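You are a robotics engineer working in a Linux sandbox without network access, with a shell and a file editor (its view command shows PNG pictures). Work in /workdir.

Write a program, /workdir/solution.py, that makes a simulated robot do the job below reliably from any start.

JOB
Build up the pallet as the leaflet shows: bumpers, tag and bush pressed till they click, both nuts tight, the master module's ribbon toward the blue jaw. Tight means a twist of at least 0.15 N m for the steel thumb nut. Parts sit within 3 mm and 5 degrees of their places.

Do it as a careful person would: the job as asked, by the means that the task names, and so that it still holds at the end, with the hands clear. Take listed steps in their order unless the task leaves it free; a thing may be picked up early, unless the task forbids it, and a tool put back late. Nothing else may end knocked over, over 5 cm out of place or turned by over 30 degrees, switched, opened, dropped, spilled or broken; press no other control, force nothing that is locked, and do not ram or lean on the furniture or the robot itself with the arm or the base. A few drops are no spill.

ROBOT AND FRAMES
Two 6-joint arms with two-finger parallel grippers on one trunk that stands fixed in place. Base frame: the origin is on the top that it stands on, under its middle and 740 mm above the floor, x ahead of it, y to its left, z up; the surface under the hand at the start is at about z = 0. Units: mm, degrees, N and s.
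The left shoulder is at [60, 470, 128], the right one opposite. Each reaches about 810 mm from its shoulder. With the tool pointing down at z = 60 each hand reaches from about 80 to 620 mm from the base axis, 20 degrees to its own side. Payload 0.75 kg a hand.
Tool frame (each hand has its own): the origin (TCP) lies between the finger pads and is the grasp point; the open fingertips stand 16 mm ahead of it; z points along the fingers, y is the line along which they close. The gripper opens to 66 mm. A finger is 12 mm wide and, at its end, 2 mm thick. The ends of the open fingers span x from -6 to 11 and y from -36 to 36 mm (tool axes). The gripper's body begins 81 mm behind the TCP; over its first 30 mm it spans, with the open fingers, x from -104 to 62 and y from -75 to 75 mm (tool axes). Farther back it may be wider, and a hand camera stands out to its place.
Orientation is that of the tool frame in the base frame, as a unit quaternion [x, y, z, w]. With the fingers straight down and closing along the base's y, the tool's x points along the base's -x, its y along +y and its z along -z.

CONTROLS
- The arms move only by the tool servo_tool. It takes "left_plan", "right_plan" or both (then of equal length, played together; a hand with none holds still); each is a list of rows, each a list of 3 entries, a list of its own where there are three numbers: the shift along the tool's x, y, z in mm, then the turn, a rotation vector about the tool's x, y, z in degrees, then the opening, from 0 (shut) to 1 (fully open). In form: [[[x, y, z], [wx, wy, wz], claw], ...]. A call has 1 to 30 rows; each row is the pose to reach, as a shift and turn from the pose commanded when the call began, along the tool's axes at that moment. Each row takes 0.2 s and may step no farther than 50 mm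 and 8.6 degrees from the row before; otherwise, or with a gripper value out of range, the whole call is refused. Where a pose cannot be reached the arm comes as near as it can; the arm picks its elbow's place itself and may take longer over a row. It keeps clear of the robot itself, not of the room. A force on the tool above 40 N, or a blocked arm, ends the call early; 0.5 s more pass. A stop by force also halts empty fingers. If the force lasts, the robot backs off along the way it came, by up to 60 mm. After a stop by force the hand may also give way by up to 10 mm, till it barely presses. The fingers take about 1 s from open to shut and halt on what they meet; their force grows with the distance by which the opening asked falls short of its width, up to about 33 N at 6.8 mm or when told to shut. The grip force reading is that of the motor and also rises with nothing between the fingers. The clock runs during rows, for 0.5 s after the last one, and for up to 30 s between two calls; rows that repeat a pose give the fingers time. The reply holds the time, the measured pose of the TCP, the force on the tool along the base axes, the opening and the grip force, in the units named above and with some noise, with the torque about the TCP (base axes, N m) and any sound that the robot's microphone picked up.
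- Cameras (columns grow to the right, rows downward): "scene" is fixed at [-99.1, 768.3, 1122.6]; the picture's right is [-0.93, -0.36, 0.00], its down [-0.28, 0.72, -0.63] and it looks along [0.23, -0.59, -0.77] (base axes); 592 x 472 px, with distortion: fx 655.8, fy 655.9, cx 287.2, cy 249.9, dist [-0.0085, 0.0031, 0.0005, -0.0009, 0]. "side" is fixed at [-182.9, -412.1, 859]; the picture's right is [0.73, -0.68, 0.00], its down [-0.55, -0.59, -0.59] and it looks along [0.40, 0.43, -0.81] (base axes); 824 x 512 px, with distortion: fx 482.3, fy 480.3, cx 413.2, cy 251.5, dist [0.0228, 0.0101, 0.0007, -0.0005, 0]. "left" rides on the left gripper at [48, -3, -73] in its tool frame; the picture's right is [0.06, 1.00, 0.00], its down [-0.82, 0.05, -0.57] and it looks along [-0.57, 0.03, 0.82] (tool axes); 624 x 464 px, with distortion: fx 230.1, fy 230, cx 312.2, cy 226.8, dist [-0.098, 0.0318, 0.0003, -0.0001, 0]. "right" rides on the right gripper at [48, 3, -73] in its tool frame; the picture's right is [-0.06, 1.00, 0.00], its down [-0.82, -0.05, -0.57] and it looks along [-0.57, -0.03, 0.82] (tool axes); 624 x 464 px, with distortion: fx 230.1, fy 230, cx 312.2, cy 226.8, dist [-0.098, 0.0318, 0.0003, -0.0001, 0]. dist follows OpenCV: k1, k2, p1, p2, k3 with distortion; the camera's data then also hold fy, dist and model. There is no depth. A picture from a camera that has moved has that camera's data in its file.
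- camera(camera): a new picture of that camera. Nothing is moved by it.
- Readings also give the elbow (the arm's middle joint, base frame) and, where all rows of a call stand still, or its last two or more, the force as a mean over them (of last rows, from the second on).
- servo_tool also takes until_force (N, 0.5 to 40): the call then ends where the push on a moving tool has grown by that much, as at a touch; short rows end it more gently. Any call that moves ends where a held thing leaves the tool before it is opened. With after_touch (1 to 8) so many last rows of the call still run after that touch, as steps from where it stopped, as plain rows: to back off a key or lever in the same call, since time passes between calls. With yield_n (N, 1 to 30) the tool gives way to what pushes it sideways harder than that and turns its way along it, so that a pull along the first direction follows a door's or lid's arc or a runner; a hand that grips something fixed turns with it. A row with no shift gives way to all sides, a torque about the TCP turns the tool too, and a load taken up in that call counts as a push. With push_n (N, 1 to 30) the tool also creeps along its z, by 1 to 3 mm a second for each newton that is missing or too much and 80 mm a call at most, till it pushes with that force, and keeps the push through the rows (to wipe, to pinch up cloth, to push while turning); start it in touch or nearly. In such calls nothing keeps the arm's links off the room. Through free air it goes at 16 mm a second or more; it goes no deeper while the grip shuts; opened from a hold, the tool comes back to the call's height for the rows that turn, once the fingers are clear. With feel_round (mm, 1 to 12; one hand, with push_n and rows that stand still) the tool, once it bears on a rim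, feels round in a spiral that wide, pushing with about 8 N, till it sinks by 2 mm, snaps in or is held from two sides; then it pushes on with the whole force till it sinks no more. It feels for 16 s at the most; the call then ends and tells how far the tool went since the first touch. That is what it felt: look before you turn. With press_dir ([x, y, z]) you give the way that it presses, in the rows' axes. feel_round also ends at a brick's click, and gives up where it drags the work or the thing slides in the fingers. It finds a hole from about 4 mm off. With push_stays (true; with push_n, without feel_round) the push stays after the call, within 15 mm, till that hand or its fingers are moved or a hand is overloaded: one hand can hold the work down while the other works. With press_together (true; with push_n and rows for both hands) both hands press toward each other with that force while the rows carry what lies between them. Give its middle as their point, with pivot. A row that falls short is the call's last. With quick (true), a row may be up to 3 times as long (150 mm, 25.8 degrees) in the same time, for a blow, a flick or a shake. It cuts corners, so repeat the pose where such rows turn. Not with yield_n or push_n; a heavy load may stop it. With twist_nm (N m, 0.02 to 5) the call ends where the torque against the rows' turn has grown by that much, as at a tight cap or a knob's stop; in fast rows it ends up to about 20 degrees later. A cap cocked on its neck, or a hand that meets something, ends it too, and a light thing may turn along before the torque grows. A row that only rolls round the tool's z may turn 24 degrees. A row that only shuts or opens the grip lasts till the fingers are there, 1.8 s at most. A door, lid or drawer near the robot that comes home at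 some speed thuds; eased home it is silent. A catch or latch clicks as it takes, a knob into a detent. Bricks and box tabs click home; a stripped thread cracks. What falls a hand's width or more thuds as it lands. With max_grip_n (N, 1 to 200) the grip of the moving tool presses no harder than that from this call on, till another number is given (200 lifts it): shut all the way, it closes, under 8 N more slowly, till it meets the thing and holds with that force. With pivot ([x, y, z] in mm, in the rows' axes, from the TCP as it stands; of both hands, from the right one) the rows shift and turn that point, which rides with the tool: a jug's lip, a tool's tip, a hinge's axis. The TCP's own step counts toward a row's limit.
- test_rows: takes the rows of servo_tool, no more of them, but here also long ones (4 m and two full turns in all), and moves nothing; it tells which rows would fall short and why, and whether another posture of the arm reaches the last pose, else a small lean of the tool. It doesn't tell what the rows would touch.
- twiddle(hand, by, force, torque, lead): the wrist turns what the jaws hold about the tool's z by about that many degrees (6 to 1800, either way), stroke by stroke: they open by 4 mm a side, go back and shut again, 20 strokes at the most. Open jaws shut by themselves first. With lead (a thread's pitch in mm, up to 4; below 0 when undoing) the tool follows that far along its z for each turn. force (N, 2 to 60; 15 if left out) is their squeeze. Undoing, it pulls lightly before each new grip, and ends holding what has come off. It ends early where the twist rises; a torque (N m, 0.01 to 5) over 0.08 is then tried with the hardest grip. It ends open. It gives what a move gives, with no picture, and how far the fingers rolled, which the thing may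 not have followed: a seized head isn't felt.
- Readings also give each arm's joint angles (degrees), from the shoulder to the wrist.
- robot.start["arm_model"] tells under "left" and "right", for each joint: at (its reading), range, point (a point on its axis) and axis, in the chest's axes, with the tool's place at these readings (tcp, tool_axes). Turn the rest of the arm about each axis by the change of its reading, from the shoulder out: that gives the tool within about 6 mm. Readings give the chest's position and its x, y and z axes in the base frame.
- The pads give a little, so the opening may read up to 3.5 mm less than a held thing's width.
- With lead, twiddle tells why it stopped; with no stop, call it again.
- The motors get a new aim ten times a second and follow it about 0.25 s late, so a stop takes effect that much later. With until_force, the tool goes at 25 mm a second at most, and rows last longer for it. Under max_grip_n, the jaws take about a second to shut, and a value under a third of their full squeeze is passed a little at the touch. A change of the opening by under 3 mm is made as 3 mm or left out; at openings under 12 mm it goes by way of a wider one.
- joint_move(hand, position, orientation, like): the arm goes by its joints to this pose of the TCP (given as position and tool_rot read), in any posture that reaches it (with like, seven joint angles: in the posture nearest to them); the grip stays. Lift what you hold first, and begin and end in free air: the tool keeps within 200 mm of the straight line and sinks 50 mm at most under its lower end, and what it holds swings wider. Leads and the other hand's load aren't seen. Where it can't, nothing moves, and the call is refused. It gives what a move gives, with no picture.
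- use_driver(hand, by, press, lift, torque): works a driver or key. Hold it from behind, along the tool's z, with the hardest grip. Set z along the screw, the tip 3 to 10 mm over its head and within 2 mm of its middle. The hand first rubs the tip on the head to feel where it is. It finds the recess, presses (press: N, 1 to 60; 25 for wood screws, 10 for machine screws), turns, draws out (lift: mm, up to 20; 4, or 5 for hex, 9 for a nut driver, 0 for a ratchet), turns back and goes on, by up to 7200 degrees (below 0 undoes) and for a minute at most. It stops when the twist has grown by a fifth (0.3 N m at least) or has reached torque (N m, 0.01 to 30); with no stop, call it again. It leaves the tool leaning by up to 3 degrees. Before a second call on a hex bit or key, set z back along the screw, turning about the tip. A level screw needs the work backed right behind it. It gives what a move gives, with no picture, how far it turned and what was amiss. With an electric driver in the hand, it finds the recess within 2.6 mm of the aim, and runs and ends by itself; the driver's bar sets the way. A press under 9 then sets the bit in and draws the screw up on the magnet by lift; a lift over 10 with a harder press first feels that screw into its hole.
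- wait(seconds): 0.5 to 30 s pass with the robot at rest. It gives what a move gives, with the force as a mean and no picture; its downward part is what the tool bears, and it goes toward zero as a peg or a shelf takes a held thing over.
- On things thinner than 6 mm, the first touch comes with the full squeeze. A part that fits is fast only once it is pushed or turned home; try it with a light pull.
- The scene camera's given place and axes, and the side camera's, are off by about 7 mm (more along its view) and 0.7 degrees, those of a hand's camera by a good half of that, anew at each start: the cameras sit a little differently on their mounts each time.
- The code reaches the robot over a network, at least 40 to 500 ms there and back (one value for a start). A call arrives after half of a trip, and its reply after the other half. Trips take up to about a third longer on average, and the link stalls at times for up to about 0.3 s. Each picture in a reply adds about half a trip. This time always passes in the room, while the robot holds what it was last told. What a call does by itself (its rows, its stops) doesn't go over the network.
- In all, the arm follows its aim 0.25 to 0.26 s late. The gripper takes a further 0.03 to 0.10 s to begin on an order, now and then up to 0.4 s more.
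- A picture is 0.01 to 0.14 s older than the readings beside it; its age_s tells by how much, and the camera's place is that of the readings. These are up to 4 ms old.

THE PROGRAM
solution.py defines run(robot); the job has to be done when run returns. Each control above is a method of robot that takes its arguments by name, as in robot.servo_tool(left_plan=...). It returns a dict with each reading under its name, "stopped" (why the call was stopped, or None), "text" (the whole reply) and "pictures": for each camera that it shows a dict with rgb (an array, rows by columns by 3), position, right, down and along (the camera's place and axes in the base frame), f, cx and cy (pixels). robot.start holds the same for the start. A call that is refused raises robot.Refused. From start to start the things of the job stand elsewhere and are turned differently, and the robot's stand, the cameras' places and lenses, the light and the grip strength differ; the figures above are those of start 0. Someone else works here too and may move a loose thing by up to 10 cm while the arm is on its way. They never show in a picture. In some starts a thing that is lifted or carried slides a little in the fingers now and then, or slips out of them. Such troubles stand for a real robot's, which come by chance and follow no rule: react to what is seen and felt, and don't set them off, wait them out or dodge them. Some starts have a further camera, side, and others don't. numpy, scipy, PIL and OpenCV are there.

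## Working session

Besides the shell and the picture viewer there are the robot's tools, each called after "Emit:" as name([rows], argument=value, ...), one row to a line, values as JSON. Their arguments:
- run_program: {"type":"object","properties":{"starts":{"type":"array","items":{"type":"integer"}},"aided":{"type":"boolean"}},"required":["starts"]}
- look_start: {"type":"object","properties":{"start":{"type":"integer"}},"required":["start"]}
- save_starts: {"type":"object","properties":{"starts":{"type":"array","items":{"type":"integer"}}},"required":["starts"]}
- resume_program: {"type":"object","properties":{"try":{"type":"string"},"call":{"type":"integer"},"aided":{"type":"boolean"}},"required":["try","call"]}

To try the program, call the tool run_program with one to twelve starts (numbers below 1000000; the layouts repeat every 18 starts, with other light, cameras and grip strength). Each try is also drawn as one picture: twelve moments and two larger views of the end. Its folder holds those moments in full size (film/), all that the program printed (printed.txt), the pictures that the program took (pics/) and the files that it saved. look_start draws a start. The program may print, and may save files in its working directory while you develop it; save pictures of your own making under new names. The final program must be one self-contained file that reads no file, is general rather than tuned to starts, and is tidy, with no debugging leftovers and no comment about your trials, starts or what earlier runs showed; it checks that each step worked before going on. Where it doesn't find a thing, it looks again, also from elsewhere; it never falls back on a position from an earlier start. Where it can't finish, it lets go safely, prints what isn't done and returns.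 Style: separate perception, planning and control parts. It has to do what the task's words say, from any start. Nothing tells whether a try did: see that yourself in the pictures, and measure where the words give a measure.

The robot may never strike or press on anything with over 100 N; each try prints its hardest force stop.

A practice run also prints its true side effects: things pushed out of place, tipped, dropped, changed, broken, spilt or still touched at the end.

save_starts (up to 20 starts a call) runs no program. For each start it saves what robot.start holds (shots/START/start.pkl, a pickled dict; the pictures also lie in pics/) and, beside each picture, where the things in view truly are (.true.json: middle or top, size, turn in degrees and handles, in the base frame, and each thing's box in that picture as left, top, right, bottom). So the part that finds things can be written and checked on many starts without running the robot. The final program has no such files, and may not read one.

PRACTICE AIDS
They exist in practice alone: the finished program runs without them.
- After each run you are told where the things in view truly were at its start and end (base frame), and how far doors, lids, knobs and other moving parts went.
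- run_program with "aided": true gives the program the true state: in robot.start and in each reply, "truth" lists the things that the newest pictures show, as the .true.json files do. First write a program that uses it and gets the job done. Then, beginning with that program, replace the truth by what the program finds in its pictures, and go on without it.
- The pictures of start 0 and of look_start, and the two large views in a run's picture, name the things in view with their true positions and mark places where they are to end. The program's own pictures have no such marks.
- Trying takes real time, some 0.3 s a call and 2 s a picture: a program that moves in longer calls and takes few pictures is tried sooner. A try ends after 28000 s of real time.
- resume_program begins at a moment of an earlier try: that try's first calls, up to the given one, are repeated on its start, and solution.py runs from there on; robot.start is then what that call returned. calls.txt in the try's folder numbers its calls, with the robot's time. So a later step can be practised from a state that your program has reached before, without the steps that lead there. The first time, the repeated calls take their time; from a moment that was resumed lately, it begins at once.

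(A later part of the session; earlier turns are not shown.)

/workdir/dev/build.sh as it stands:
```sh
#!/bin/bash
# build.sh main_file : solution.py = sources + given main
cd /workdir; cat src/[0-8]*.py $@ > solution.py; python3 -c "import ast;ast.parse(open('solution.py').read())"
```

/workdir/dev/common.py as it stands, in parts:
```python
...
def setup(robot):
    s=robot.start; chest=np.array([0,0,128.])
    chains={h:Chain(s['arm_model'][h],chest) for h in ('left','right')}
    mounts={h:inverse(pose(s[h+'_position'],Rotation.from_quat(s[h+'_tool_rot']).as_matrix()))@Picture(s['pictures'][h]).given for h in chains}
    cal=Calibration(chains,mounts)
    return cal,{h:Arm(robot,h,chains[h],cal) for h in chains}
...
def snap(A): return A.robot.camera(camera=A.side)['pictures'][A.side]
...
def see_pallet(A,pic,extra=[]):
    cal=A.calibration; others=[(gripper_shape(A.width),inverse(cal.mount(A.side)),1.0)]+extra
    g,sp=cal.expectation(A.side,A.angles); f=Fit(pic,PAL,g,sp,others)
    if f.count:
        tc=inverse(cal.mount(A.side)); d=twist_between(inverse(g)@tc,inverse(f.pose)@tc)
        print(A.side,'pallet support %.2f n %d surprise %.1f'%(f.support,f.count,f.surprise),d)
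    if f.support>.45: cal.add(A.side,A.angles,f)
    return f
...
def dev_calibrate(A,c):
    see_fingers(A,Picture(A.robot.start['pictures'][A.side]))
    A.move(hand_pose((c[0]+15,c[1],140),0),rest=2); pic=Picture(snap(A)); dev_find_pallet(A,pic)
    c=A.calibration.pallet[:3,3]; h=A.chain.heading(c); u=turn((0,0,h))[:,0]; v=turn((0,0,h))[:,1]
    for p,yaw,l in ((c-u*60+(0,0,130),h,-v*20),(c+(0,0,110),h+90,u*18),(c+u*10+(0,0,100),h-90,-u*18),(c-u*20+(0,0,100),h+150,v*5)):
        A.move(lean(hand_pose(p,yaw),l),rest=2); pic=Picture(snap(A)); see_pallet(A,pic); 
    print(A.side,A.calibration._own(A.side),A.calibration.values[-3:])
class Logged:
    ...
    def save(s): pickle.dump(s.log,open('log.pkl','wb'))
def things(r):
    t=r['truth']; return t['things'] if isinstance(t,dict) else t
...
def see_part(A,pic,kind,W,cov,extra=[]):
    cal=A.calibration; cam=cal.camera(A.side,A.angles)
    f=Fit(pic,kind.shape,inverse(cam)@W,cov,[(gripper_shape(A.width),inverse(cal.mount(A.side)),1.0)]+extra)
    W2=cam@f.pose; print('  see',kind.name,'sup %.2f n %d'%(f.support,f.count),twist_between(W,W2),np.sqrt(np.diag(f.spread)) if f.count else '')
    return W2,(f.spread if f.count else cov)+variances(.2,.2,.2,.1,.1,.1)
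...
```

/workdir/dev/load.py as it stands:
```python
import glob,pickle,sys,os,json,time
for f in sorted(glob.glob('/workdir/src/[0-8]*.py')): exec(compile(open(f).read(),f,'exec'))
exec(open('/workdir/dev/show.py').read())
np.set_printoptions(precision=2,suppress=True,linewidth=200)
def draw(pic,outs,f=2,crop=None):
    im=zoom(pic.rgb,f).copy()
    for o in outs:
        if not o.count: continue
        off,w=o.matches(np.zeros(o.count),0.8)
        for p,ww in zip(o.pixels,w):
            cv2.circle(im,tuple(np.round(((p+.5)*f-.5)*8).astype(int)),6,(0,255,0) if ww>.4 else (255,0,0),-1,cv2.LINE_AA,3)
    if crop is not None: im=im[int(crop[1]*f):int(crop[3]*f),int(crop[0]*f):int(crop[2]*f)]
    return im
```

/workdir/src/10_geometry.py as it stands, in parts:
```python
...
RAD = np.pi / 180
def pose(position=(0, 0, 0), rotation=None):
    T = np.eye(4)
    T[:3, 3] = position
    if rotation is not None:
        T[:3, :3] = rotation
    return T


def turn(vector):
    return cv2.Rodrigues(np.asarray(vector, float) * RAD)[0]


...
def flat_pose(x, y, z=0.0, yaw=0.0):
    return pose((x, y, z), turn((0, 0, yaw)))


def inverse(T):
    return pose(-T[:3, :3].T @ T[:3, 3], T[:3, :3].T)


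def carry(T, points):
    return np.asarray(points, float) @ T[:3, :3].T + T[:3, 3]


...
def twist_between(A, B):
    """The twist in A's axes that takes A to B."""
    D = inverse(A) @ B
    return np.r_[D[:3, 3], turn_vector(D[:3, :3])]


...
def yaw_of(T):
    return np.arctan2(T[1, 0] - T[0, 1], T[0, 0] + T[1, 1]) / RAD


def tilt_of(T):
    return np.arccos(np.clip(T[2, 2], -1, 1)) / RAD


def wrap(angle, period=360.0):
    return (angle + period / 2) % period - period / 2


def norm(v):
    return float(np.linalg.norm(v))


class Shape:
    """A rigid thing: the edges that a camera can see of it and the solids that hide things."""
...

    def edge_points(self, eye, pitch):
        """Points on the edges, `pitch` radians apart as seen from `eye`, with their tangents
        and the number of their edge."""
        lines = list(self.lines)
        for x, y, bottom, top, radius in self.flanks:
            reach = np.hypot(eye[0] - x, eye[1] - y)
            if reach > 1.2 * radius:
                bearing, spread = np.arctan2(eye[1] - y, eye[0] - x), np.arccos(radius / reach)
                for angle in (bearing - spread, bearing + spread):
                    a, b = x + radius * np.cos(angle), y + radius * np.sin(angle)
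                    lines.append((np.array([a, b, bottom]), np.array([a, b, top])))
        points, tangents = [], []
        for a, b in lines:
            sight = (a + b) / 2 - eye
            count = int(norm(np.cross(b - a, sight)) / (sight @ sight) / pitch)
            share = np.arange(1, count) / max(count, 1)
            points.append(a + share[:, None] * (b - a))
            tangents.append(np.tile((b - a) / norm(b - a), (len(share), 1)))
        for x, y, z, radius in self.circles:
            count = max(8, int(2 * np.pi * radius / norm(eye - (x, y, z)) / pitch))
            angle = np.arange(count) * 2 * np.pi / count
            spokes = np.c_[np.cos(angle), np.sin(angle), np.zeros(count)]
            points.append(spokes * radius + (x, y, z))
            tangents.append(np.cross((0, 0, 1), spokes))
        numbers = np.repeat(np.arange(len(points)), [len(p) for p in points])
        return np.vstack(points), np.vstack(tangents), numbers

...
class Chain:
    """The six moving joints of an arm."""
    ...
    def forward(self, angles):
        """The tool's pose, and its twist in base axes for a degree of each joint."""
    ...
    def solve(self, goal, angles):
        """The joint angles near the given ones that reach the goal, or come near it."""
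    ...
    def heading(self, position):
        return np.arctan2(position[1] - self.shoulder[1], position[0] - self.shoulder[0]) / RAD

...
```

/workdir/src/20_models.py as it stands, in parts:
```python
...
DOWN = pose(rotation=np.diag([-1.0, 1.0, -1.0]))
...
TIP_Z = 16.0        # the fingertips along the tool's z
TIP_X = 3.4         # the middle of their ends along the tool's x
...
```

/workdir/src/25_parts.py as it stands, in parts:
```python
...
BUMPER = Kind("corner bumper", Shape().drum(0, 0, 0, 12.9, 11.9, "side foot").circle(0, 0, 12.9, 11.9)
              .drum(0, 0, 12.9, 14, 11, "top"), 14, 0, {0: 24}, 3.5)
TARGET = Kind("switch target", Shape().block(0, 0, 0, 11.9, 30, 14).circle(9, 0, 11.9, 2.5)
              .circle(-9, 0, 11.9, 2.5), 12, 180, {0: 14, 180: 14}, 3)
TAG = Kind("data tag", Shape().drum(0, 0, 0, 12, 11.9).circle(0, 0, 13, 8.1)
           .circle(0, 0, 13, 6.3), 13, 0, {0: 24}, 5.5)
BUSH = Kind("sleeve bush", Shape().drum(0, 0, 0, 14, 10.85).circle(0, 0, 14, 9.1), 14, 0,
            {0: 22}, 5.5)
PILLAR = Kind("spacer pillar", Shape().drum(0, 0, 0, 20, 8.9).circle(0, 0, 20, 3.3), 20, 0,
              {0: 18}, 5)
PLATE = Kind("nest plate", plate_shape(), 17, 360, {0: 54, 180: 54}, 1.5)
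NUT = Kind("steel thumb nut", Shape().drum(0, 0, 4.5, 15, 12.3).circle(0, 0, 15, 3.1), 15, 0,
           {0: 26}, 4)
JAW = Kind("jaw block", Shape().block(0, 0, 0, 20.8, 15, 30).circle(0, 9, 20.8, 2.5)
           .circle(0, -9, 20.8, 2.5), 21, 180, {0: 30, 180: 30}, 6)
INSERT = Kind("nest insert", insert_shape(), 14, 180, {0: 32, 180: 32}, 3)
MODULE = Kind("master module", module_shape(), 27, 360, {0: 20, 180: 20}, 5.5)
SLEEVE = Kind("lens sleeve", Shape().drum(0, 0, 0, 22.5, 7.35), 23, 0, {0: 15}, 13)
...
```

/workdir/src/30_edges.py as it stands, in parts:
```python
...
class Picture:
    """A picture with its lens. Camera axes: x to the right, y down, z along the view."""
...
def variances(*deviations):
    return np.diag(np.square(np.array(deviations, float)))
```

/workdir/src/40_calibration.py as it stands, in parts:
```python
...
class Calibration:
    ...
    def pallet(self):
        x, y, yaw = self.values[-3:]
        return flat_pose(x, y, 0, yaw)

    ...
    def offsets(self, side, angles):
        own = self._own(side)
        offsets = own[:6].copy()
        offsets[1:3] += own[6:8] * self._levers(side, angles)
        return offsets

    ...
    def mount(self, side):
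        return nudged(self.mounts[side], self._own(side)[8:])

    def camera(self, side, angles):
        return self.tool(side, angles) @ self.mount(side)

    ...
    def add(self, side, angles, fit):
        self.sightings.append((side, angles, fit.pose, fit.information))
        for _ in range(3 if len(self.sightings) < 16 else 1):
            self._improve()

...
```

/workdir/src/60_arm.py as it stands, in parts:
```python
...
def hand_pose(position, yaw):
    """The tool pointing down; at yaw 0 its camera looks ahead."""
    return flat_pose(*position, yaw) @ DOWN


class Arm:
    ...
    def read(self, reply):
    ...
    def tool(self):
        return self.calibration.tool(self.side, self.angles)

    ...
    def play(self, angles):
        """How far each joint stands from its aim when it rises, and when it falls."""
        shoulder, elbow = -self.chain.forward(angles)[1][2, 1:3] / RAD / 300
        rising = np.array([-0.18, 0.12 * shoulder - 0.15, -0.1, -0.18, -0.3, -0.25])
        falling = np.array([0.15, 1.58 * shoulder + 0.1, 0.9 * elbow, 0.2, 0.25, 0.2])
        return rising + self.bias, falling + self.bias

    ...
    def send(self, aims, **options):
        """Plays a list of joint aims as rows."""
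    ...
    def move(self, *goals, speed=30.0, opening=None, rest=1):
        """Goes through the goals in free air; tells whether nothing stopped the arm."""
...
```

View /tmp/z.png

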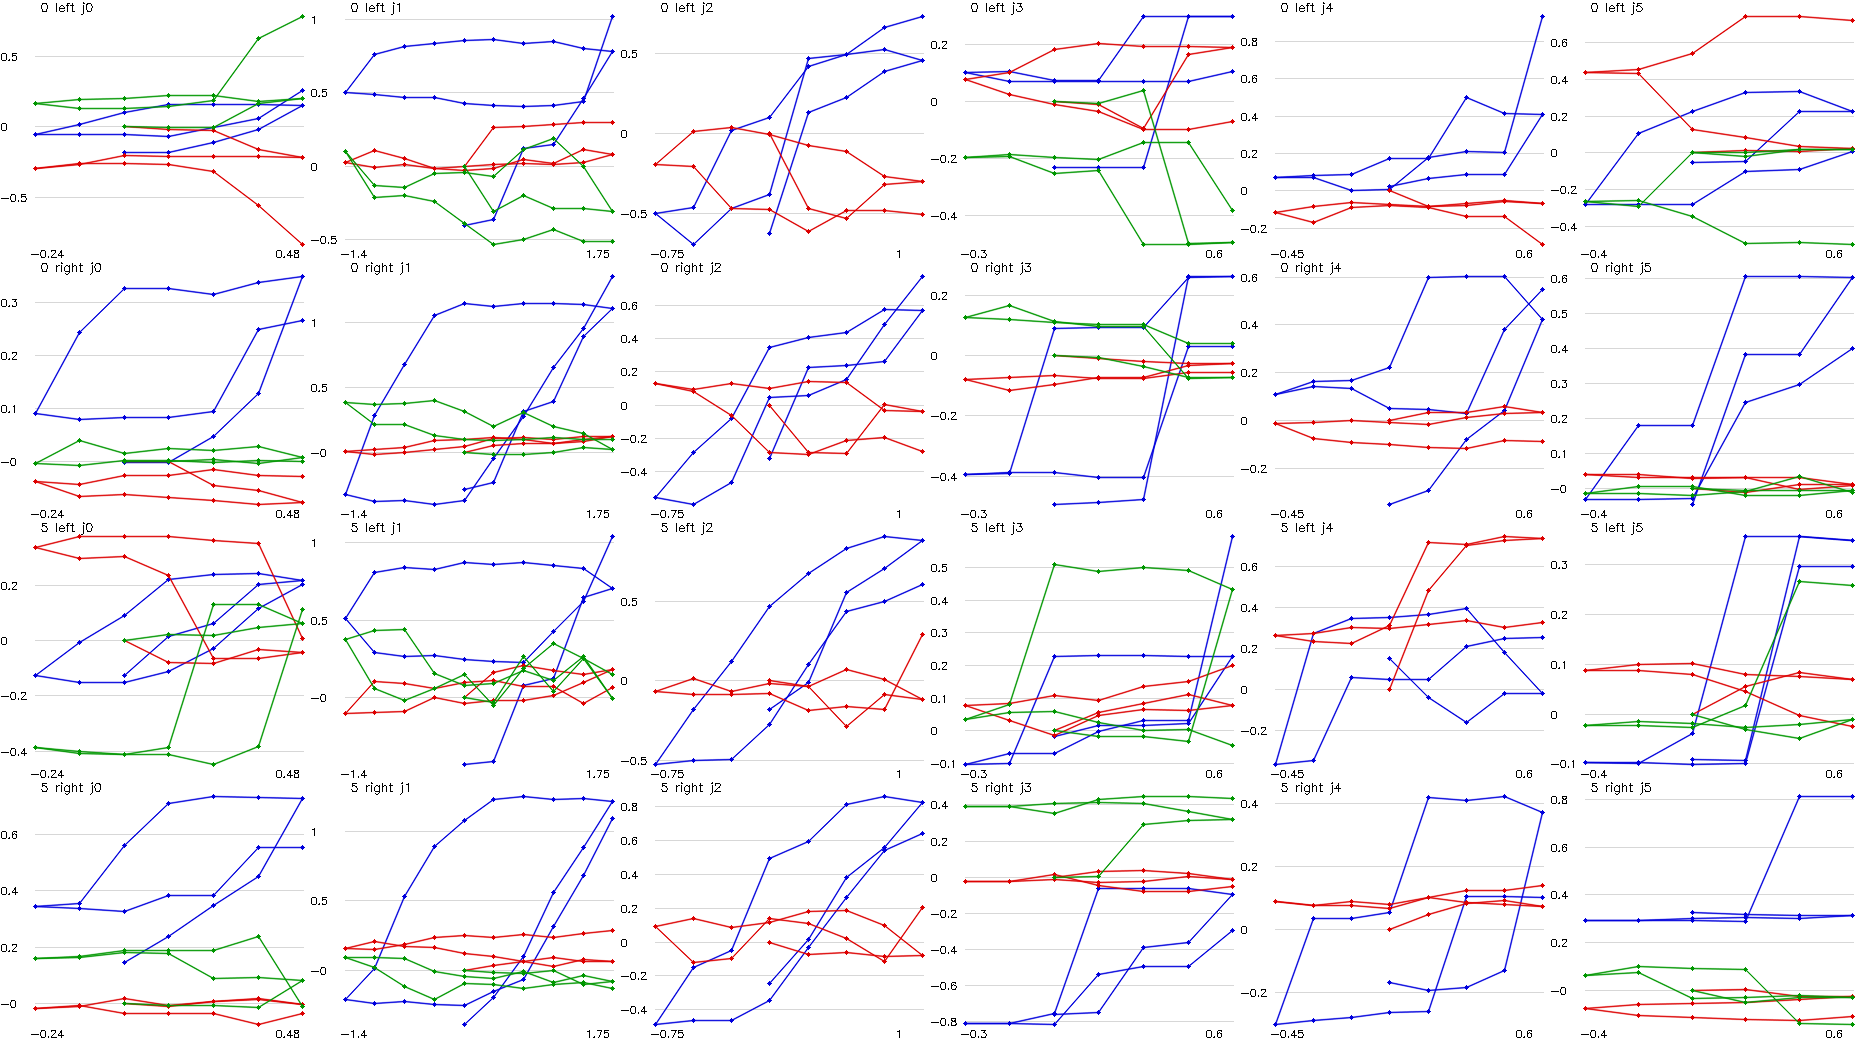

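```bash
cd /workdir; cat > /tmp/a.py <<'E'
exec(open('dev/load.py').read())
s=pickle.load(open('shots/0/start.pkl','rb'))
L=pickle.load(open(f'runs/011_start0/log.pkl','rb'))
for h,js in (('left',(5,3)),('right',(4,2))):
  ch=Chain(s['arm_model'][h],np.array([0,0,128.]))
  for j in js:
    E=[e for e in L if e['tag']==f'{h}{j}' and 'q' in e]; print(h,j)
    for e in E:
        r=e['reply']; T,J=ch.forward(e['q']); R=turn((0,0,ch.heading(T[:3,3])))
        print('%5.2f'%(e['aim'][j]-E[0]['aim'][j]),e['q']-E[0]['q'],np.round(R.T@r[h+'_wrist_force'],1),R.T@r[h+'_torque'])
E
python3 /tmp/a.py
```

```text
left 5
 0.00 [0. 0. 0. 0. 0. 0.] [-0.  -0.4 -0.3] [ 0.06 -0.14  0.  ]
 0.20 [ 0.01  0.01  0.01  0.   -0.    0.  ] [ 0.8 -0.5  0.2] [ 0.04 -0.13 -0.01]
 0.40 [0.01 0.02 0.01 0.03 0.01 0.28] [0.1 0.4 0.4] [ 0.08 -0.14  0.01]
 0.60 [0.   0.02 0.02 0.03 0.02 0.28] [-0.3  0.4 -0.5] [ 0.08 -0.13 -0.02]
 0.40 [0.01 0.02 0.03 0.04 0.02 0.39] [2.4 0.2 1.2] [ 0.06 -0.05  0.  ]
 0.20 [-0.    0.01  0.08  0.03 -0.02  0.38] [2.3 0.2 0.5] [ 0.09 -0.11  0.  ]
 0.00 [ 0.01 -0.    0.12  0.03  0.    0.28] [-5.9 -0.  -0.9] [ 0.07 -0.18  0.03]
-0.20 [ 0.01 -0.    0.43  0.09 -0.29  0.16] [7.8 0.2 2.9] [ 0.03  0.19 -0.02]
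-0.40 [ 0.01  0.03  0.44  0.16 -0.26 -0.23] [ 3.4 -0.   1.1] [0.06 0.12 0.  ]
-0.20 [ 0.01  0.03  0.45  0.16 -0.26 -0.23] [ 2.1 -0.5  0.7] [ 0.03  0.14 -0.01]
 0.00 [ 0.02  0.    0.54  0.22 -0.35 -0.23] [ 8.4 -0.1  1.9] [0.08 0.21 0.02]
 0.20 [ 0.02  0.03  0.75  0.22 -0.49 -0.05] [ 0.1  0.  -0.2] [ 0.05 -0.04 -0.01]
 0.40 [-0.05  0.02  0.74  0.28 -0.49 -0.04] [-7.8  0.8 -1.8] [ 0.05 -0.21 -0.02]
 0.60 [-0.06  0.02  0.72  0.35 -0.5   0.06] [-7.8  0.1 -2.5] [ 0.08 -0.2  -0.04]
left 3
 0.00 [0. 0. 0. 0. 0. 0.] [-12.4  -0.6  -2.9] [ 0.05 -0.25  0.05]
 0.15 [ 0.    0.01 -0.01  0.   -0.01  0.  ] [-9.4 -0.1 -1.7] [ 0.07 -0.05 -0.01]
 0.30 [ 0.    0.05 -0.1   0.    0.04  0.  ] [-8.3  0.9 -1.1] [ 0.07 -0.07 -0.01]
 0.45 [ 0.    0.05  0.16  0.53 -0.5  -0.08] [ 6.3 -0.8  3. ] [ 0.08  0.24 -0.01]
 0.60 [ 0.01  0.06  0.19  0.53 -0.5  -0.08] [ 4.2 -0.   1.8] [0.04 0.15 0.  ]
 0.45 [ 0.01  0.06  0.19  0.53 -0.5  -0.08] [-1.1  0.5  0.2] [0.04 0.05 0.  ]
 0.30 [ 0.01  0.06  0.19  0.53 -0.5  -0.08] [-3.6  0.  -0.4] [ 0.03 -0.2   0.01]
 0.15 [ 0.    0.05  0.2   0.31 -0.24 -0.07] [-10.6   0.   -2.6] [-0.04 -0.23  0.04]
 0.00 [-0.    0.05  0.18  0.31 -0.25 -0.07] [-10.6  -0.2  -2.5] [-0.09 -0.22 -0.01]
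-0.15 [-0.01  0.08  0.1   0.34 -0.19 -0.08] [-9.1 -0.4 -2.4] [-0.06 -0.21 -0.05]
-0.30 [-0.01  0.08  0.08  0.34 -0.2  -0.08] [-10.3   0.3  -1.1] [-0.04 -0.12  0.03]
-0.15 [-0.    0.09  0.02  0.3  -0.19 -0.07] [-10.4  -0.5  -1.5] [-0.04 -0.15  0.03]
 0.00 [-0.    0.09 -0.01  0.3  -0.2  -0.07] [-11.2  -1.1  -2.5] [-0.04 -0.21  0.03]
 0.15 [-0.01  0.1  -0.04  0.3  -0.21 -0.07] [-10.3   0.   -2. ] [-0.04 -0.21  0.01]
 0.30 [-0.01  0.12 -0.1   0.3  -0.15 -0.07] [-2.3 -0.3 -0.5] [-0.05 -0.06  0.03]
 0.45 [-0.01  0.12 -0.1   0.3  -0.15 -0.07] [-3.5  0.6 -0.8] [-0.05 -0.1  -0.01]
 0.60 [ 0.01  0.15 -0.07  0.34 -0.38 -0.07] [7.6 0.1 2.2] [0.04 0.19 0.01]
right 4
 0.00 [0. 0. 0. 0. 0. 0.] [-2.5 -0.9  0.4] [ 0.03 -0.21 -0.01]
 0.15 [ 0.01 -0.01  0.03 -0.03  0.06  0.01] [ 0.5 -0.   1.1] [ 0.02 -0.1   0.01]
 0.30 [-0.01  0.01  0.04  0.03  0.27  0.04] [ 0.1 -0.5  0.5] [ 0.02 -0.18  0.  ]
 0.45 [0.01 0.01 0.06 0.03 0.39 0.04] [ 1.6 -0.4  0.7] [ 0.02 -0.2   0.01]
 0.60 [-0.02  0.04  0.04  0.02  0.77  0.03] [-2.4  0.  -0.7] [ 0.02 -0.2   0.  ]
 0.45 [-0.01  0.05  0.03 -0.01  0.95 -0.  ] [-4.9  0.1 -0.9] [ 0.02 -0.13 -0.01]
 0.30 [-0.    0.05  0.01 -0.    0.95 -0.  ] [-2.2 -0.5 -0.6] [ 0.01 -0.02 -0.02]
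 0.15 [-0.01  0.16 -0.02 -0.    0.95 -0.  ] [-6.  -0.4 -1.3] [-0.04  0.07 -0.02]
 0.00 [-0.    0.17 -0.01  0.07  0.57 -0.01] [-2.5  1.1  1.1] [-0.08  0.22  0.03]
-0.15 [-0.01  0.16 -0.    0.07  0.52 -0.01] [-1.9  0.1  1.3] [-0.05  0.18  0.05]
-0.30 [-0.02  0.17 -0.01  0.07  0.51 -0.02] [-1.6 -0.1  0.6] [-0.03  0.15  0.03]
-0.45 [-0.05  0.15 -0.01  0.08  0.46 -0.09] [-4.8  0.7 -1. ] [-0.05  0.11 -0.04]
-0.30 [-0.01  0.2  -0.07  0.1   0.49 -0.08] [-5.   0.2 -0.9] [-0.08  0.13  0.03]
-0.15 [-0.09  0.22 -0.09  0.11  0.48 -0.17] [-1.9  0.1 -0.2] [-0.04  0.12  0.01]
 0.00 [-0.12  0.21 -0.1   0.13  0.4  -0.19] [-0.9 -0.1  1.6] [-0.03  0.2  -0.01]
 0.15 [-0.11  0.22 -0.11  0.14  0.4  -0.18] [ 0.1 -0.1  0.6] [-0.03  0.03  0.04]
 0.30 [-0.11  0.24 -0.12  0.14  0.38 -0.18] [ 3.5 -1.2  3.2] [-0.03  0.17  0.06]
 0.45 [-0.16  0.23 -0.08  0.17  0.73 -0.21] [-3.7 -0.4 -0.8] [-0.01 -0.2   0.02]
 0.60 [-0.16  0.22 -0.09  0.2   0.9  -0.21] [-0.9  0.   1. ] [ 0.    0.01 -0.03]
right 2
 0.00 [0. 0. 0. 0. 0. 0.] [ 2.8 -0.6  2.1] [-0.09  0.18  0.01]
 0.25 [ 0.08 -0.03  0.55  0.06 -0.29  0.02] [ 3.3 -0.9  2. ] [-0.04  0.14  0.  ]
 0.50 [ 0.09 -0.02  0.56  0.07 -0.29  0.03] [ 3.6 -0.2  1.5] [-0.07  0.03  0.02]
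 0.75 [ 0.09 -0.    0.59  0.05  0.    0.03] [ 2.5 -0.1  1.5] [ 0.01 -0.    0.02]
 1.00 [ 0.11  0.06  0.89  0.07 -0.04  0.04] [ 2.6 -0.2  2.1] [0.01 0.14 0.02]
 0.75 [ 0.13  0.06  0.9   0.08 -0.03  0.04] [-2.2  0.1 -1.4] [-0.   -0.05  0.01]
 0.50 [0.08 0.02 0.76 0.05 0.13 0.02] [-5.5 -1.7 -1.7] [-0.01 -0.18  0.01]
 0.25 [0.07 0.01 0.73 0.05 0.14 0.02] [-2.  -0.4  0.2] [ 0.04  0.15 -0.02]
 0.00 [ 0.13  0.03  0.67  0.11  0.1  -0.02] [-3.7  0.7 -1.4] [-0.02  0.16  0.  ]
-0.25 [ 0.16  0.03  0.24  0.12  0.13 -0.02] [-5.6  0.6 -0.9] [-0.02  0.02 -0.01]
-0.50 [0.15 0.06 0.04 0.22 0.1  0.03] [-4.  -0.5 -1.7] [-0.05  0.04  0.  ]
-0.75 [ 0.18  0.04 -0.23  0.22  0.13  0.04] [-4.4  0.7 -2.3] [ 0.02 -0.1   0.01]
-0.50 [ 0.24  0.05 -0.27  0.15  0.08  0.14] [ 1.9 -1.4  1.1] [0.06 0.17 0.03]
-0.25 [ 0.24  0.03 -0.14  0.14 -0.06  0.14] [ 3.2 -0.4  1.7] [-0.07  0.22 -0.01]
 0.00 [ 0.24  0.04  0.37  0.16 -0.29  0.13] [ 2.2 -0.7  1.3] [-0.04  0.07  0.04]
 0.25 [ 0.25  0.04  0.38 -0.04 -0.3   0.1 ] [-0.7 -0.4  0.2] [ 0.01 -0.12 -0.01]
 0.50 [ 0.22  0.09  0.48 -0.01 -0.21  0.15] [1.2 0.1 1.5] [ 0.   -0.22 -0.03]
 0.75 [ 0.22  0.07  0.81 -0.03 -0.19  0.15] [ 3.1 -0.5  1.8] [ 0.02 -0.06  0.  ]
 1.00 [ 0.29  0.07  1.1  -0.03 -0.28  0.24] [ 3.8 -1.3  2.3] [0.02 0.21 0.03]
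```

```bash
cd /workdir; python3 - <<'E'
s=open('src/10_geometry.py').read()
s=s.replace('''    def edge_points(self, eye, pitch):''','''    def add(self, other, placed):
        """Takes in another shape that stands upright at the given pose."""
        def moved(x, y):
            return tuple(carry(placed, (x, y, 0))[:2])
        lift, back = placed[2, 3], inverse(placed)
        self.lines += [(carry(placed, a), carry(placed, b)) for a, b in other.lines]
        self.circles += [(*moved(x, y), z + lift, r) for x, y, z, r in other.circles]
        for own, theirs in ((self.flanks, other.flanks), (self.drums, other.drums)):
            own += [(*moved(x, y), low + lift, high + lift, r) for x, y, low, high, r in theirs]
        self.hulls += [planes @ back for planes in other.hulls]
        return self

    def edge_points(self, eye, pitch):''')
open('src/10_geometry.py','w').write(s)
s=open('src/60_arm.py').read()
s+='''
    def motion_of(self, point):
        """How a point of the tool shifts, and the tool turns, for a degree of each joint."""
        T, J = self.chain.forward(self.angles + self.calibration.offsets(self.side, self.angles))
        J[:3] += np.cross(J[3:].T, T[:3, :3] @ point).T * RAD
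        return J

    def trim(self, point, shift, spin, within, spin_within):
        """Shifts a point of the tool sideways and turns the tool about it, with the wrist
        alone. A joint that stands still sticks, so each one takes a short run-up."""
        J = self.motion_of(point)[[0, 1, 5]][:, 3:]
        change = np.r_[0, 0, 0, np.linalg.solve(J, np.r_[shift, spin])]
        going = np.abs(change) * np.r_[0, 0, 0, np.linalg.norm(J[:2, :2], axis=0) / within,
                                      1 / spin_within] > 1
        goal = self.angles + change
        aim = np.where(going, goal - self.play(goal)[0], self.aim)
        run_up = np.where(going, np.minimum(aim - 1.2, self.aim), aim)
        done = self.send([run_up, aim, aim])
        self.bias += 0.8 * np.where(going, self.angles - goal, 0)
        return done

    def sink(self, depth):
        """Lowers the tool a little with the shoulder alone."""
        aim = self.aim.copy()
        aim[1] -= depth / self.motion_of(np.zeros(3))[2, 1]
        return self.send([aim])

    def bearing(self):
        """The upward force on the tool, as the shoulder's torque tells it."""
        wrist = carry(self.tool, self.chain.wrist) - self.chain.shoulder
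        outward = wrist[:2] / norm(wrist[:2])
        return self.force[2] - self.force[:2] @ outward * wrist[2] / norm(wrist[:2])
'''
open('src/60_arm.py','w').write(s)
E
cat > dev/exp12.py <<'E'
def run(robot):
    robot=Logged(robot)
    try: main(robot)
    finally: robot.save()
SEATS=[(BUMPER,(-66,66,14),21,'left',1),(BUMPER,(-66,-66,14),21,'left',1),(BUMPER,(66,66,14),21,'right',1),(BUMPER,(66,-66,14),21,'right',1),
 (TARGET,(26,-58,12),21,'right',0),(TAG,(-26,-58,12),15.9,'left',1),(BUSH,(0,58,12),15.9,'right',1),(PILLAR,(-58,0,12),47.3,'left',0),(PILLAR,(58,0,12),47.3,'right',0),
 (PLATE,(0,0,32),47.3,'left',0),(NUT,(-58,0,40),47.3,'left',2),(NUT,(58,0,40),47.3,'right',2),(JAW,(19.25,0,40),49,'right',0),(INSERT,(-11.75,0,40),49,'right',0),(MODULE,(-11.75,0,49.8),53.5,'right',0),(SLEEVE,(0,58,15),26,'left',0)]
def main(robot,first=0,last=10):
    global PAL
    cal,arms=setup(robot); truth=list(things(robot.start)); rng=np.random.default_rng(0)
    ctr={h:np.mean([t['centre'] for t in truth if (t['centre'][1]>0)==(h=='left')],0) for h in arms}
    home=lambda A:A.move(pose((0,0,max(0,130-A.tool[2,3])))@A.tool,hand_pose((ctr[A.side][0]+30,ctr[A.side][1],150),0))
    home(arms['left'])
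    for A in arms.values(): dev_calibrate(A,np.array([265,0,0.])); home(A)
    for n,(K,seat,entry,side,finish) in enumerate(SEATS[first:last]):
        A=arms[side]; print('=====',K.name,seat)
        t=[t for t in truth if t['name']==K.name and (t['centre'][1]>0)==(side=='left')][0]; truth.remove(t)
        S=lambda:cal.pallet@pose(seat)
        toward=np.arctan2(*(S()[:2,3]-cal.pallet[:2,3])[::-1])/RAD; hd=A.chain.heading(S()[:3,3])
        W=flat_pose(*t['centre'][:2],4,t['yaw']); hp=A.chain.heading(W[:3,3])
        if K.period==0:
            yaw=hd+np.clip(wrap(toward-hd),-150,150); W=flat_pose(*W[:3,3],wrap(hp*.5)); g=0
        else:
            opts=[(abs(wrap(t['yaw']+g-hp))>160 or abs(wrap(yaw_of(S())+g+f-hd))>160,abs(wrap(yaw_of(S())+g+f-toward))*(norm(seat[:2])>30)+.3*abs(wrap(t['yaw']+g-hp))+.3*abs(wrap(yaw_of(S())+g+f-hd)),g,f) for g in K.grips for f in ((0,180) if K.period==180 else (0,))]
            print(sorted(opts)); _,_,g,f=min(opts); yaw=yaw_of(S())+g+f
        width=K.grips[g]; robot.tag=f'pick{n}'
        cov=variances(7,7,2,.7,.7,1.5 if K.period else .1)
        grasp=lambda W: flat_pose(*W[:3,3],yaw_of(W)+g)@pose((0 if K is NUT else TIP_X,0,K.hold+TIP_Z))@DOWN
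        A.move(pose((0,0,100))@grasp(W),pose((0,0,60))@grasp(W),opening=min(66,width+18))
        W,cov=see_part(A,Picture(snap(A)),K,W,cov)
        A.move(pose((0,0,K.height-K.hold+8))@grasp(W)); W,cov=see_part(A,Picture(snap(A)),K,W,cov)
        A.move(grasp(W),speed=10); print('at grasp',twist_between(grasp(W),A.tool))
        A.opening=0; A.send([A.aim]); print('closed',A.width,A.grip_force,twist_between(grasp(W),A.tool))
        H=inverse(A.tool)@W; H[1,3]=0
        A.move(pose((0,0,110))@A.tool); robot.tag=f'place{n}'
        def goal(h,off=(0,0)):
            if K.period: return cal.pallet@flat_pose(seat[0]+off[0],seat[1]+off[1],h,f)@inverse(H)
            T=hand_pose((0,0,0),yaw); up=(T@H)[:3,2]; T=pose(rotation=turn(np.cross(up,(0,0,1))/RAD))@T
            return pose((cal.pallet@pose((seat[0]+off[0],seat[1]+off[1],h)))[:3,3]-(T@H)[:3,3])@T
        def look(hcov=variances(1,1,1,3,3,1 if K.period else .1)):
            nonlocal H
            pic=Picture(snap(A)); W,cov=see_part(A,pic,K,A.tool@H,hcov); H=inverse(A.tool)@W
            see_pallet(A,pic,[(K.shape,inverse(cal.mount(A.side))@H,1.5)]); return tilt_of(H@DOWN)
        A.move(goal(100),goal(entry+25)); print('in hand',look(),H[:3,3])
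        def rel():
            P=inverse(cal.pallet@pose(seat))@A.tool@H; return np.r_[P[:2,3],P[2,3]+seat[2]-entry,wrap(yaw_of(P),180) if K.period else 0]
        tests=[] if n in (2,3,8) else [1.0,1.5,1.5,2.0] if n else [.8,1.2,1.2,1.6,1.6,2.0]
        for k,r in enumerate(tests+[0]*4):
            a=rng.uniform(0,6.3); off=r*np.array([np.cos(a),np.sin(a)])
            A.move(goal(entry+14,off)); A.move(goal(entry+5,off),speed=5)
            if k==0: look(variances(.5,.5,.5,1,1,.3))
            es=[]
            for i in range(5):
                e=rel(); es.append(round(norm(e[:2]-off),2))
                if es[-1]<.45 and abs(e[3])<.4: break
                A.trim(H[:3,3],-cal.pallet[:2,:2]@(e[:2]-off),-e[3],.25,.3)
            free=A.bearing(); print(' try',off,'trims',es,rel(),'free %.1f'%free)
            for i in range(6):
                A.sink(min(rel()[2]+3.5,3)); e=rel(); print('    ',e,'%.1f'%(A.bearing()-free),A.reply.get('heard') or '')
                if A.bearing()-free>4.5 or e[2]<-2.8: break
            if r==0 and e[2]<-2.5: break
            A.move(pose((0,0,16))@A.tool)
            if e[2]>-2.8:
                if look(variances(1,1,1,7,7,1))>12: print('TILTED')
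        robot.tag=f'press{n}'
        while rel()[2]+entry-seat[2]>5 and A.bearing()-free<8: A.move(pose((0,0,-min(15,rel()[2]+entry-seat[2]-3)))@A.tool,speed=6); print('  down',rel(),'%.1f'%(A.bearing()-free))
        for i in range(12):
            A.sink(3); print('  press',rel(),'%.1f'%(A.bearing()-free),A.force,A.reply.get('heard') or '')
            if A.reply.get('heard') or A.bearing()-free>(24 if finish==1 else 5) or A.reply['stopped']: break
        A.sink(-(A.bearing()-free)/2); A.opening=min(66,width+10); A.send([A.aim]); A.move(pose((0,0,40))@A.tool)
        PAL=Shape().add(PAL,np.eye(4)); pic=Picture(snap(A)); see_pallet(A,pic,[(K.shape,inverse(cal.camera(side,A.angles))@S(),1.5)])
        W,_=see_part(A,pic,K,S(),variances(1,1,1.5,1,1,1)); PAL.add(K.shape,pose(seat))
        print([(t['centre'],t['foot_top_z'],t['tilt']) for t in things(robot.log[-1]['reply']) if t['name']==K.name and norm(np.array(t['centre'][:2])-S()[:2,3])<30])
        A.move(pose((0,0,130-A.tool[2,3]))@A.tool)
        if n+1==last or SEATS[n+1][3]!=side: home(A)
    pickle.dump((cal,truth,PAL,{h:(A.aim,A.bias,A.opening) for h,A in arms.items()}),open('state.pkl','wb')) if False else None
E
sed -i "s/        print(A.side,'pallet support/        if f.support<.75 or f.surprise>3: print(A.side,'pallet support/" dev/common.py
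dev/build.sh dev/common.py dev/exp12.py
```

```text
(no output)
```

Emit:
run_program(starts=[0], aided=true)

```text
start 0: the program ran to its end; ended at 892 s after 730 calls; force stops 1, the hardest at 51 N; side effects: none; picture: runs/012_start0/film.png
truly, at the start (base frame, mm): switch target middle [201.0, -188.0, 10.0], turned 17.0 degrees; spacer pillar middle [269.0, 376.0, 14.0], turned -70.0 degrees; spacer pillar middle [249.0, -346.0, 14.0], turned -73.0 degrees; nest plate middle [352.0, 331.0, 13.0], turned -70.0 degrees; nest insert middle [269.0, -183.0, 11.0], turned -73.0 degrees; jaw block middle [290.0, -249.0, 15.0], turned -73.0 degrees; master module middle [310.0, -313.0, 18.0], turned 107.0 degrees; lens sleeve middle [313.0, 254.0, 16.0], turned -70.0 degrees; corner bumper middle [208.0, 354.0, 11.0], turned -70.0 degrees; corner bumper middle [187.0, -365.0, 11.0], turned -73.0 degrees; corner bumper middle [228.0, 299.0, 11.0], turned -70.0 degrees; corner bumper middle [170.0, -309.0, 11.0], turned -73.0 degrees; steel thumb nut middle [289.0, 320.0, 12.0], turned -70.0 degrees; steel thumb nut middle [232.0, -288.0, 12.0], turned -73.0 degrees; data tag middle [249.0, 241.0, 11.0], turned -70.0 degrees; sleeve bush middle [152.0, -250.0, 11.0], turned -73.0 degrees
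truly, at the end (base frame, mm): switch target middle [216.0, -28.0, 20.0], turned 89.0 degrees; spacer pillar middle [273.0, 58.0, 24.0], turned 29.0 degrees; spacer pillar middle [274.0, -59.0, 24.0], turned -177.0 degrees; nest plate middle [359.0, 334.0, 13.0], turned -72.0 degrees; nest insert middle [269.0, -183.0, 11.0], turned -73.0 degrees; jaw block middle [290.0, -249.0, 15.0], turned -73.0 degrees; master module middle [310.0, -313.0, 18.0], turned 107.0 degrees; lens sleeve middle [313.0, 254.0, 16.0], turned -70.0 degrees; corner bumper middle [237.0, 361.0, 11.0], turned -75.0 degrees; corner bumper middle [340.0, -66.0, 21.0], turned -138.0 degrees; corner bumper middle [207.0, 65.0, 21.0], turned 93.0 degrees; corner bumper middle [208.0, -67.0, 21.0], turned 118.0 degrees; steel thumb nut middle [289.0, 320.0, 12.0], turned -70.0 degrees; steel thumb nut middle [232.0, -288.0, 12.0], turned -73.0 degrees; data tag middle [215.0, 25.0, 22.0], turned 85.0 degrees; sleeve bush middle [331.0, 0.0, 22.0], turned -105.0 degrees
late sup 0.28 n 331 [ 2.32 29.14 -3.29 -1.01 -0.43 -2.27] [0.1  0.11 0.22 0.39 0.25 0.12]
  see nest plate sup 0.45 n 287 [-0.1   0.42 -0.2   0.08  0.34  0.19] [0.14 0.06 0.13 0.26 0.1  0.04]
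at grasp [ 0.54  0.4  -7.43 -0.05 -0.24  0.15]
closed 45.3 1.2 [-0.51 -6.25 -7.75  0.35 -0.1   0.88]
  see nest plate sup 0.13 n 160 [-0.49 -1.27  0.75  1.72  5.77  1.89] [0.05 0.08 0.18 0.54 0.27 0.09]
left pallet support 0.28 n 555 surprise 4.9 [-0.69  1.08 -0.83 -0.55 -0.03  0.27]
in hand 5.886739794140928 [ 4.52 -1.27 24.44]
  see nest plate sup 0.09 n 161 [ 0.19 -0.   -0.22  0.23  0.82 -0.04] [0.05 0.12 0.28 0.73 0.27 0.08]
left pallet support 0.36 n 618 surprise 5.2 [-0.83  2.07 -0.17 -0.33  0.19  0.13]
 try [-0.53  0.85] trims [1.25, 3.65, 0.99, 0.94, 1.93] [-1.56 -0.21 -0.89 -0.08] free 2.2
     [-0.67  0.09 -1.06 -0.03] 0.2 
     [-0.91 -0.03 -1.78 -0.03] -0.2 
     [-1.87 -0.75 -6.26 -0.02] -0.9 
 try [-1.17  0.94] trims [1.43, 2.25, 0.4] [-1.5   1.16 -2.38  0.18] free 1.1
     [-1.54  1.14 -2.5   0.13] 0.3 
     [-1.68  1.84 -2.82  0.03] 0.5 
 try [ 1.17 -0.94] trims [0.9, 0.67, 3.68, 2.16, 1.21] [ 1.3  -1.55 -1.1   0.09] free 1.7
     [ 1.27 -1.67 -1.31  0.09] -0.2 
     [-0.21 -2.66 -3.88  0.12] -0.1 
 try [0.28 1.98] trims [1.54, 1.03, 0.73, 0.33] [-0.    1.81  1.38 -0.04] free 1.3
     [-0.1   1.81  1.28 -0.04] 1.0 
     [-0.45  1.63 -1.25 -0.04] 0.8 
     [-1.21  1.19 -3.26 -0.05] 0.8 
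 try [-0. -0.] trims [0.31] [0.21 0.22 3.56 0.16] free 3.9
     [0.28 1.14 0.54 0.13] -0.7 
     [-1.1   0.39 -4.64  0.12] -1.4 
  down [ -0.71   0.67 -14.     0.06] -1.7
  press [ -0.71   0.43 -15.22   0.06] -2.6 [ 2.  -2.7  2.1] 
  press [ -1.38   0.38 -19.04  -0.32] -1.3 [ 1.  -0.3  2.8] 
  press [ -2.44  -0.32 -24.    -0.35] -1.7 [-1.2  2.4  1.5] 
  press [ -2.99  -0.68 -26.16  -0.37] -2.3 [-3.   5.   0.2] 
  press [ -3.51  -0.83 -28.35  -0.39] -0.7 [-0.7  1.2  2.9] 
  press [ -4.52  -1.3  -31.8   -0.38] -2.0 [-1.1  2.4  1.3] 
  press [ -4.42  -1.31 -32.8   -0.38] -1.0 [ 1.3 -2.6  3.5] 
  press [ -4.97  -1.69 -36.32  -0.4 ] -2.2 [ 0.8 -0.3  1.8] 
  press [ -5.64  -1.97 -38.96  -0.41] -2.7 [-0.2 -0.8  1.3] 
  press [ -6.5   -2.45 -42.19  -0.42] 3.8 [-2.9  5.   6.5] 
  press [ -6.5   -2.45 -42.19  -0.42] 4.1 [-3.   6.7  6.5] 
  press [ -6.49  -2.45 -42.21  -0.42] 7.4 [-3.8  7.2  9.7] 
left pallet support 0.30 n 714 surprise 4.5 [-0.35  1.45 -1.27 -0.41 -0.09  0.04]
  see nest plate sup 0.07 n 308 [ 2.27  0.71 -2.07 -1.13 -0.47  0.94] [0.05 0.15 0.33 0.47 0.32 0.13]
[]
```

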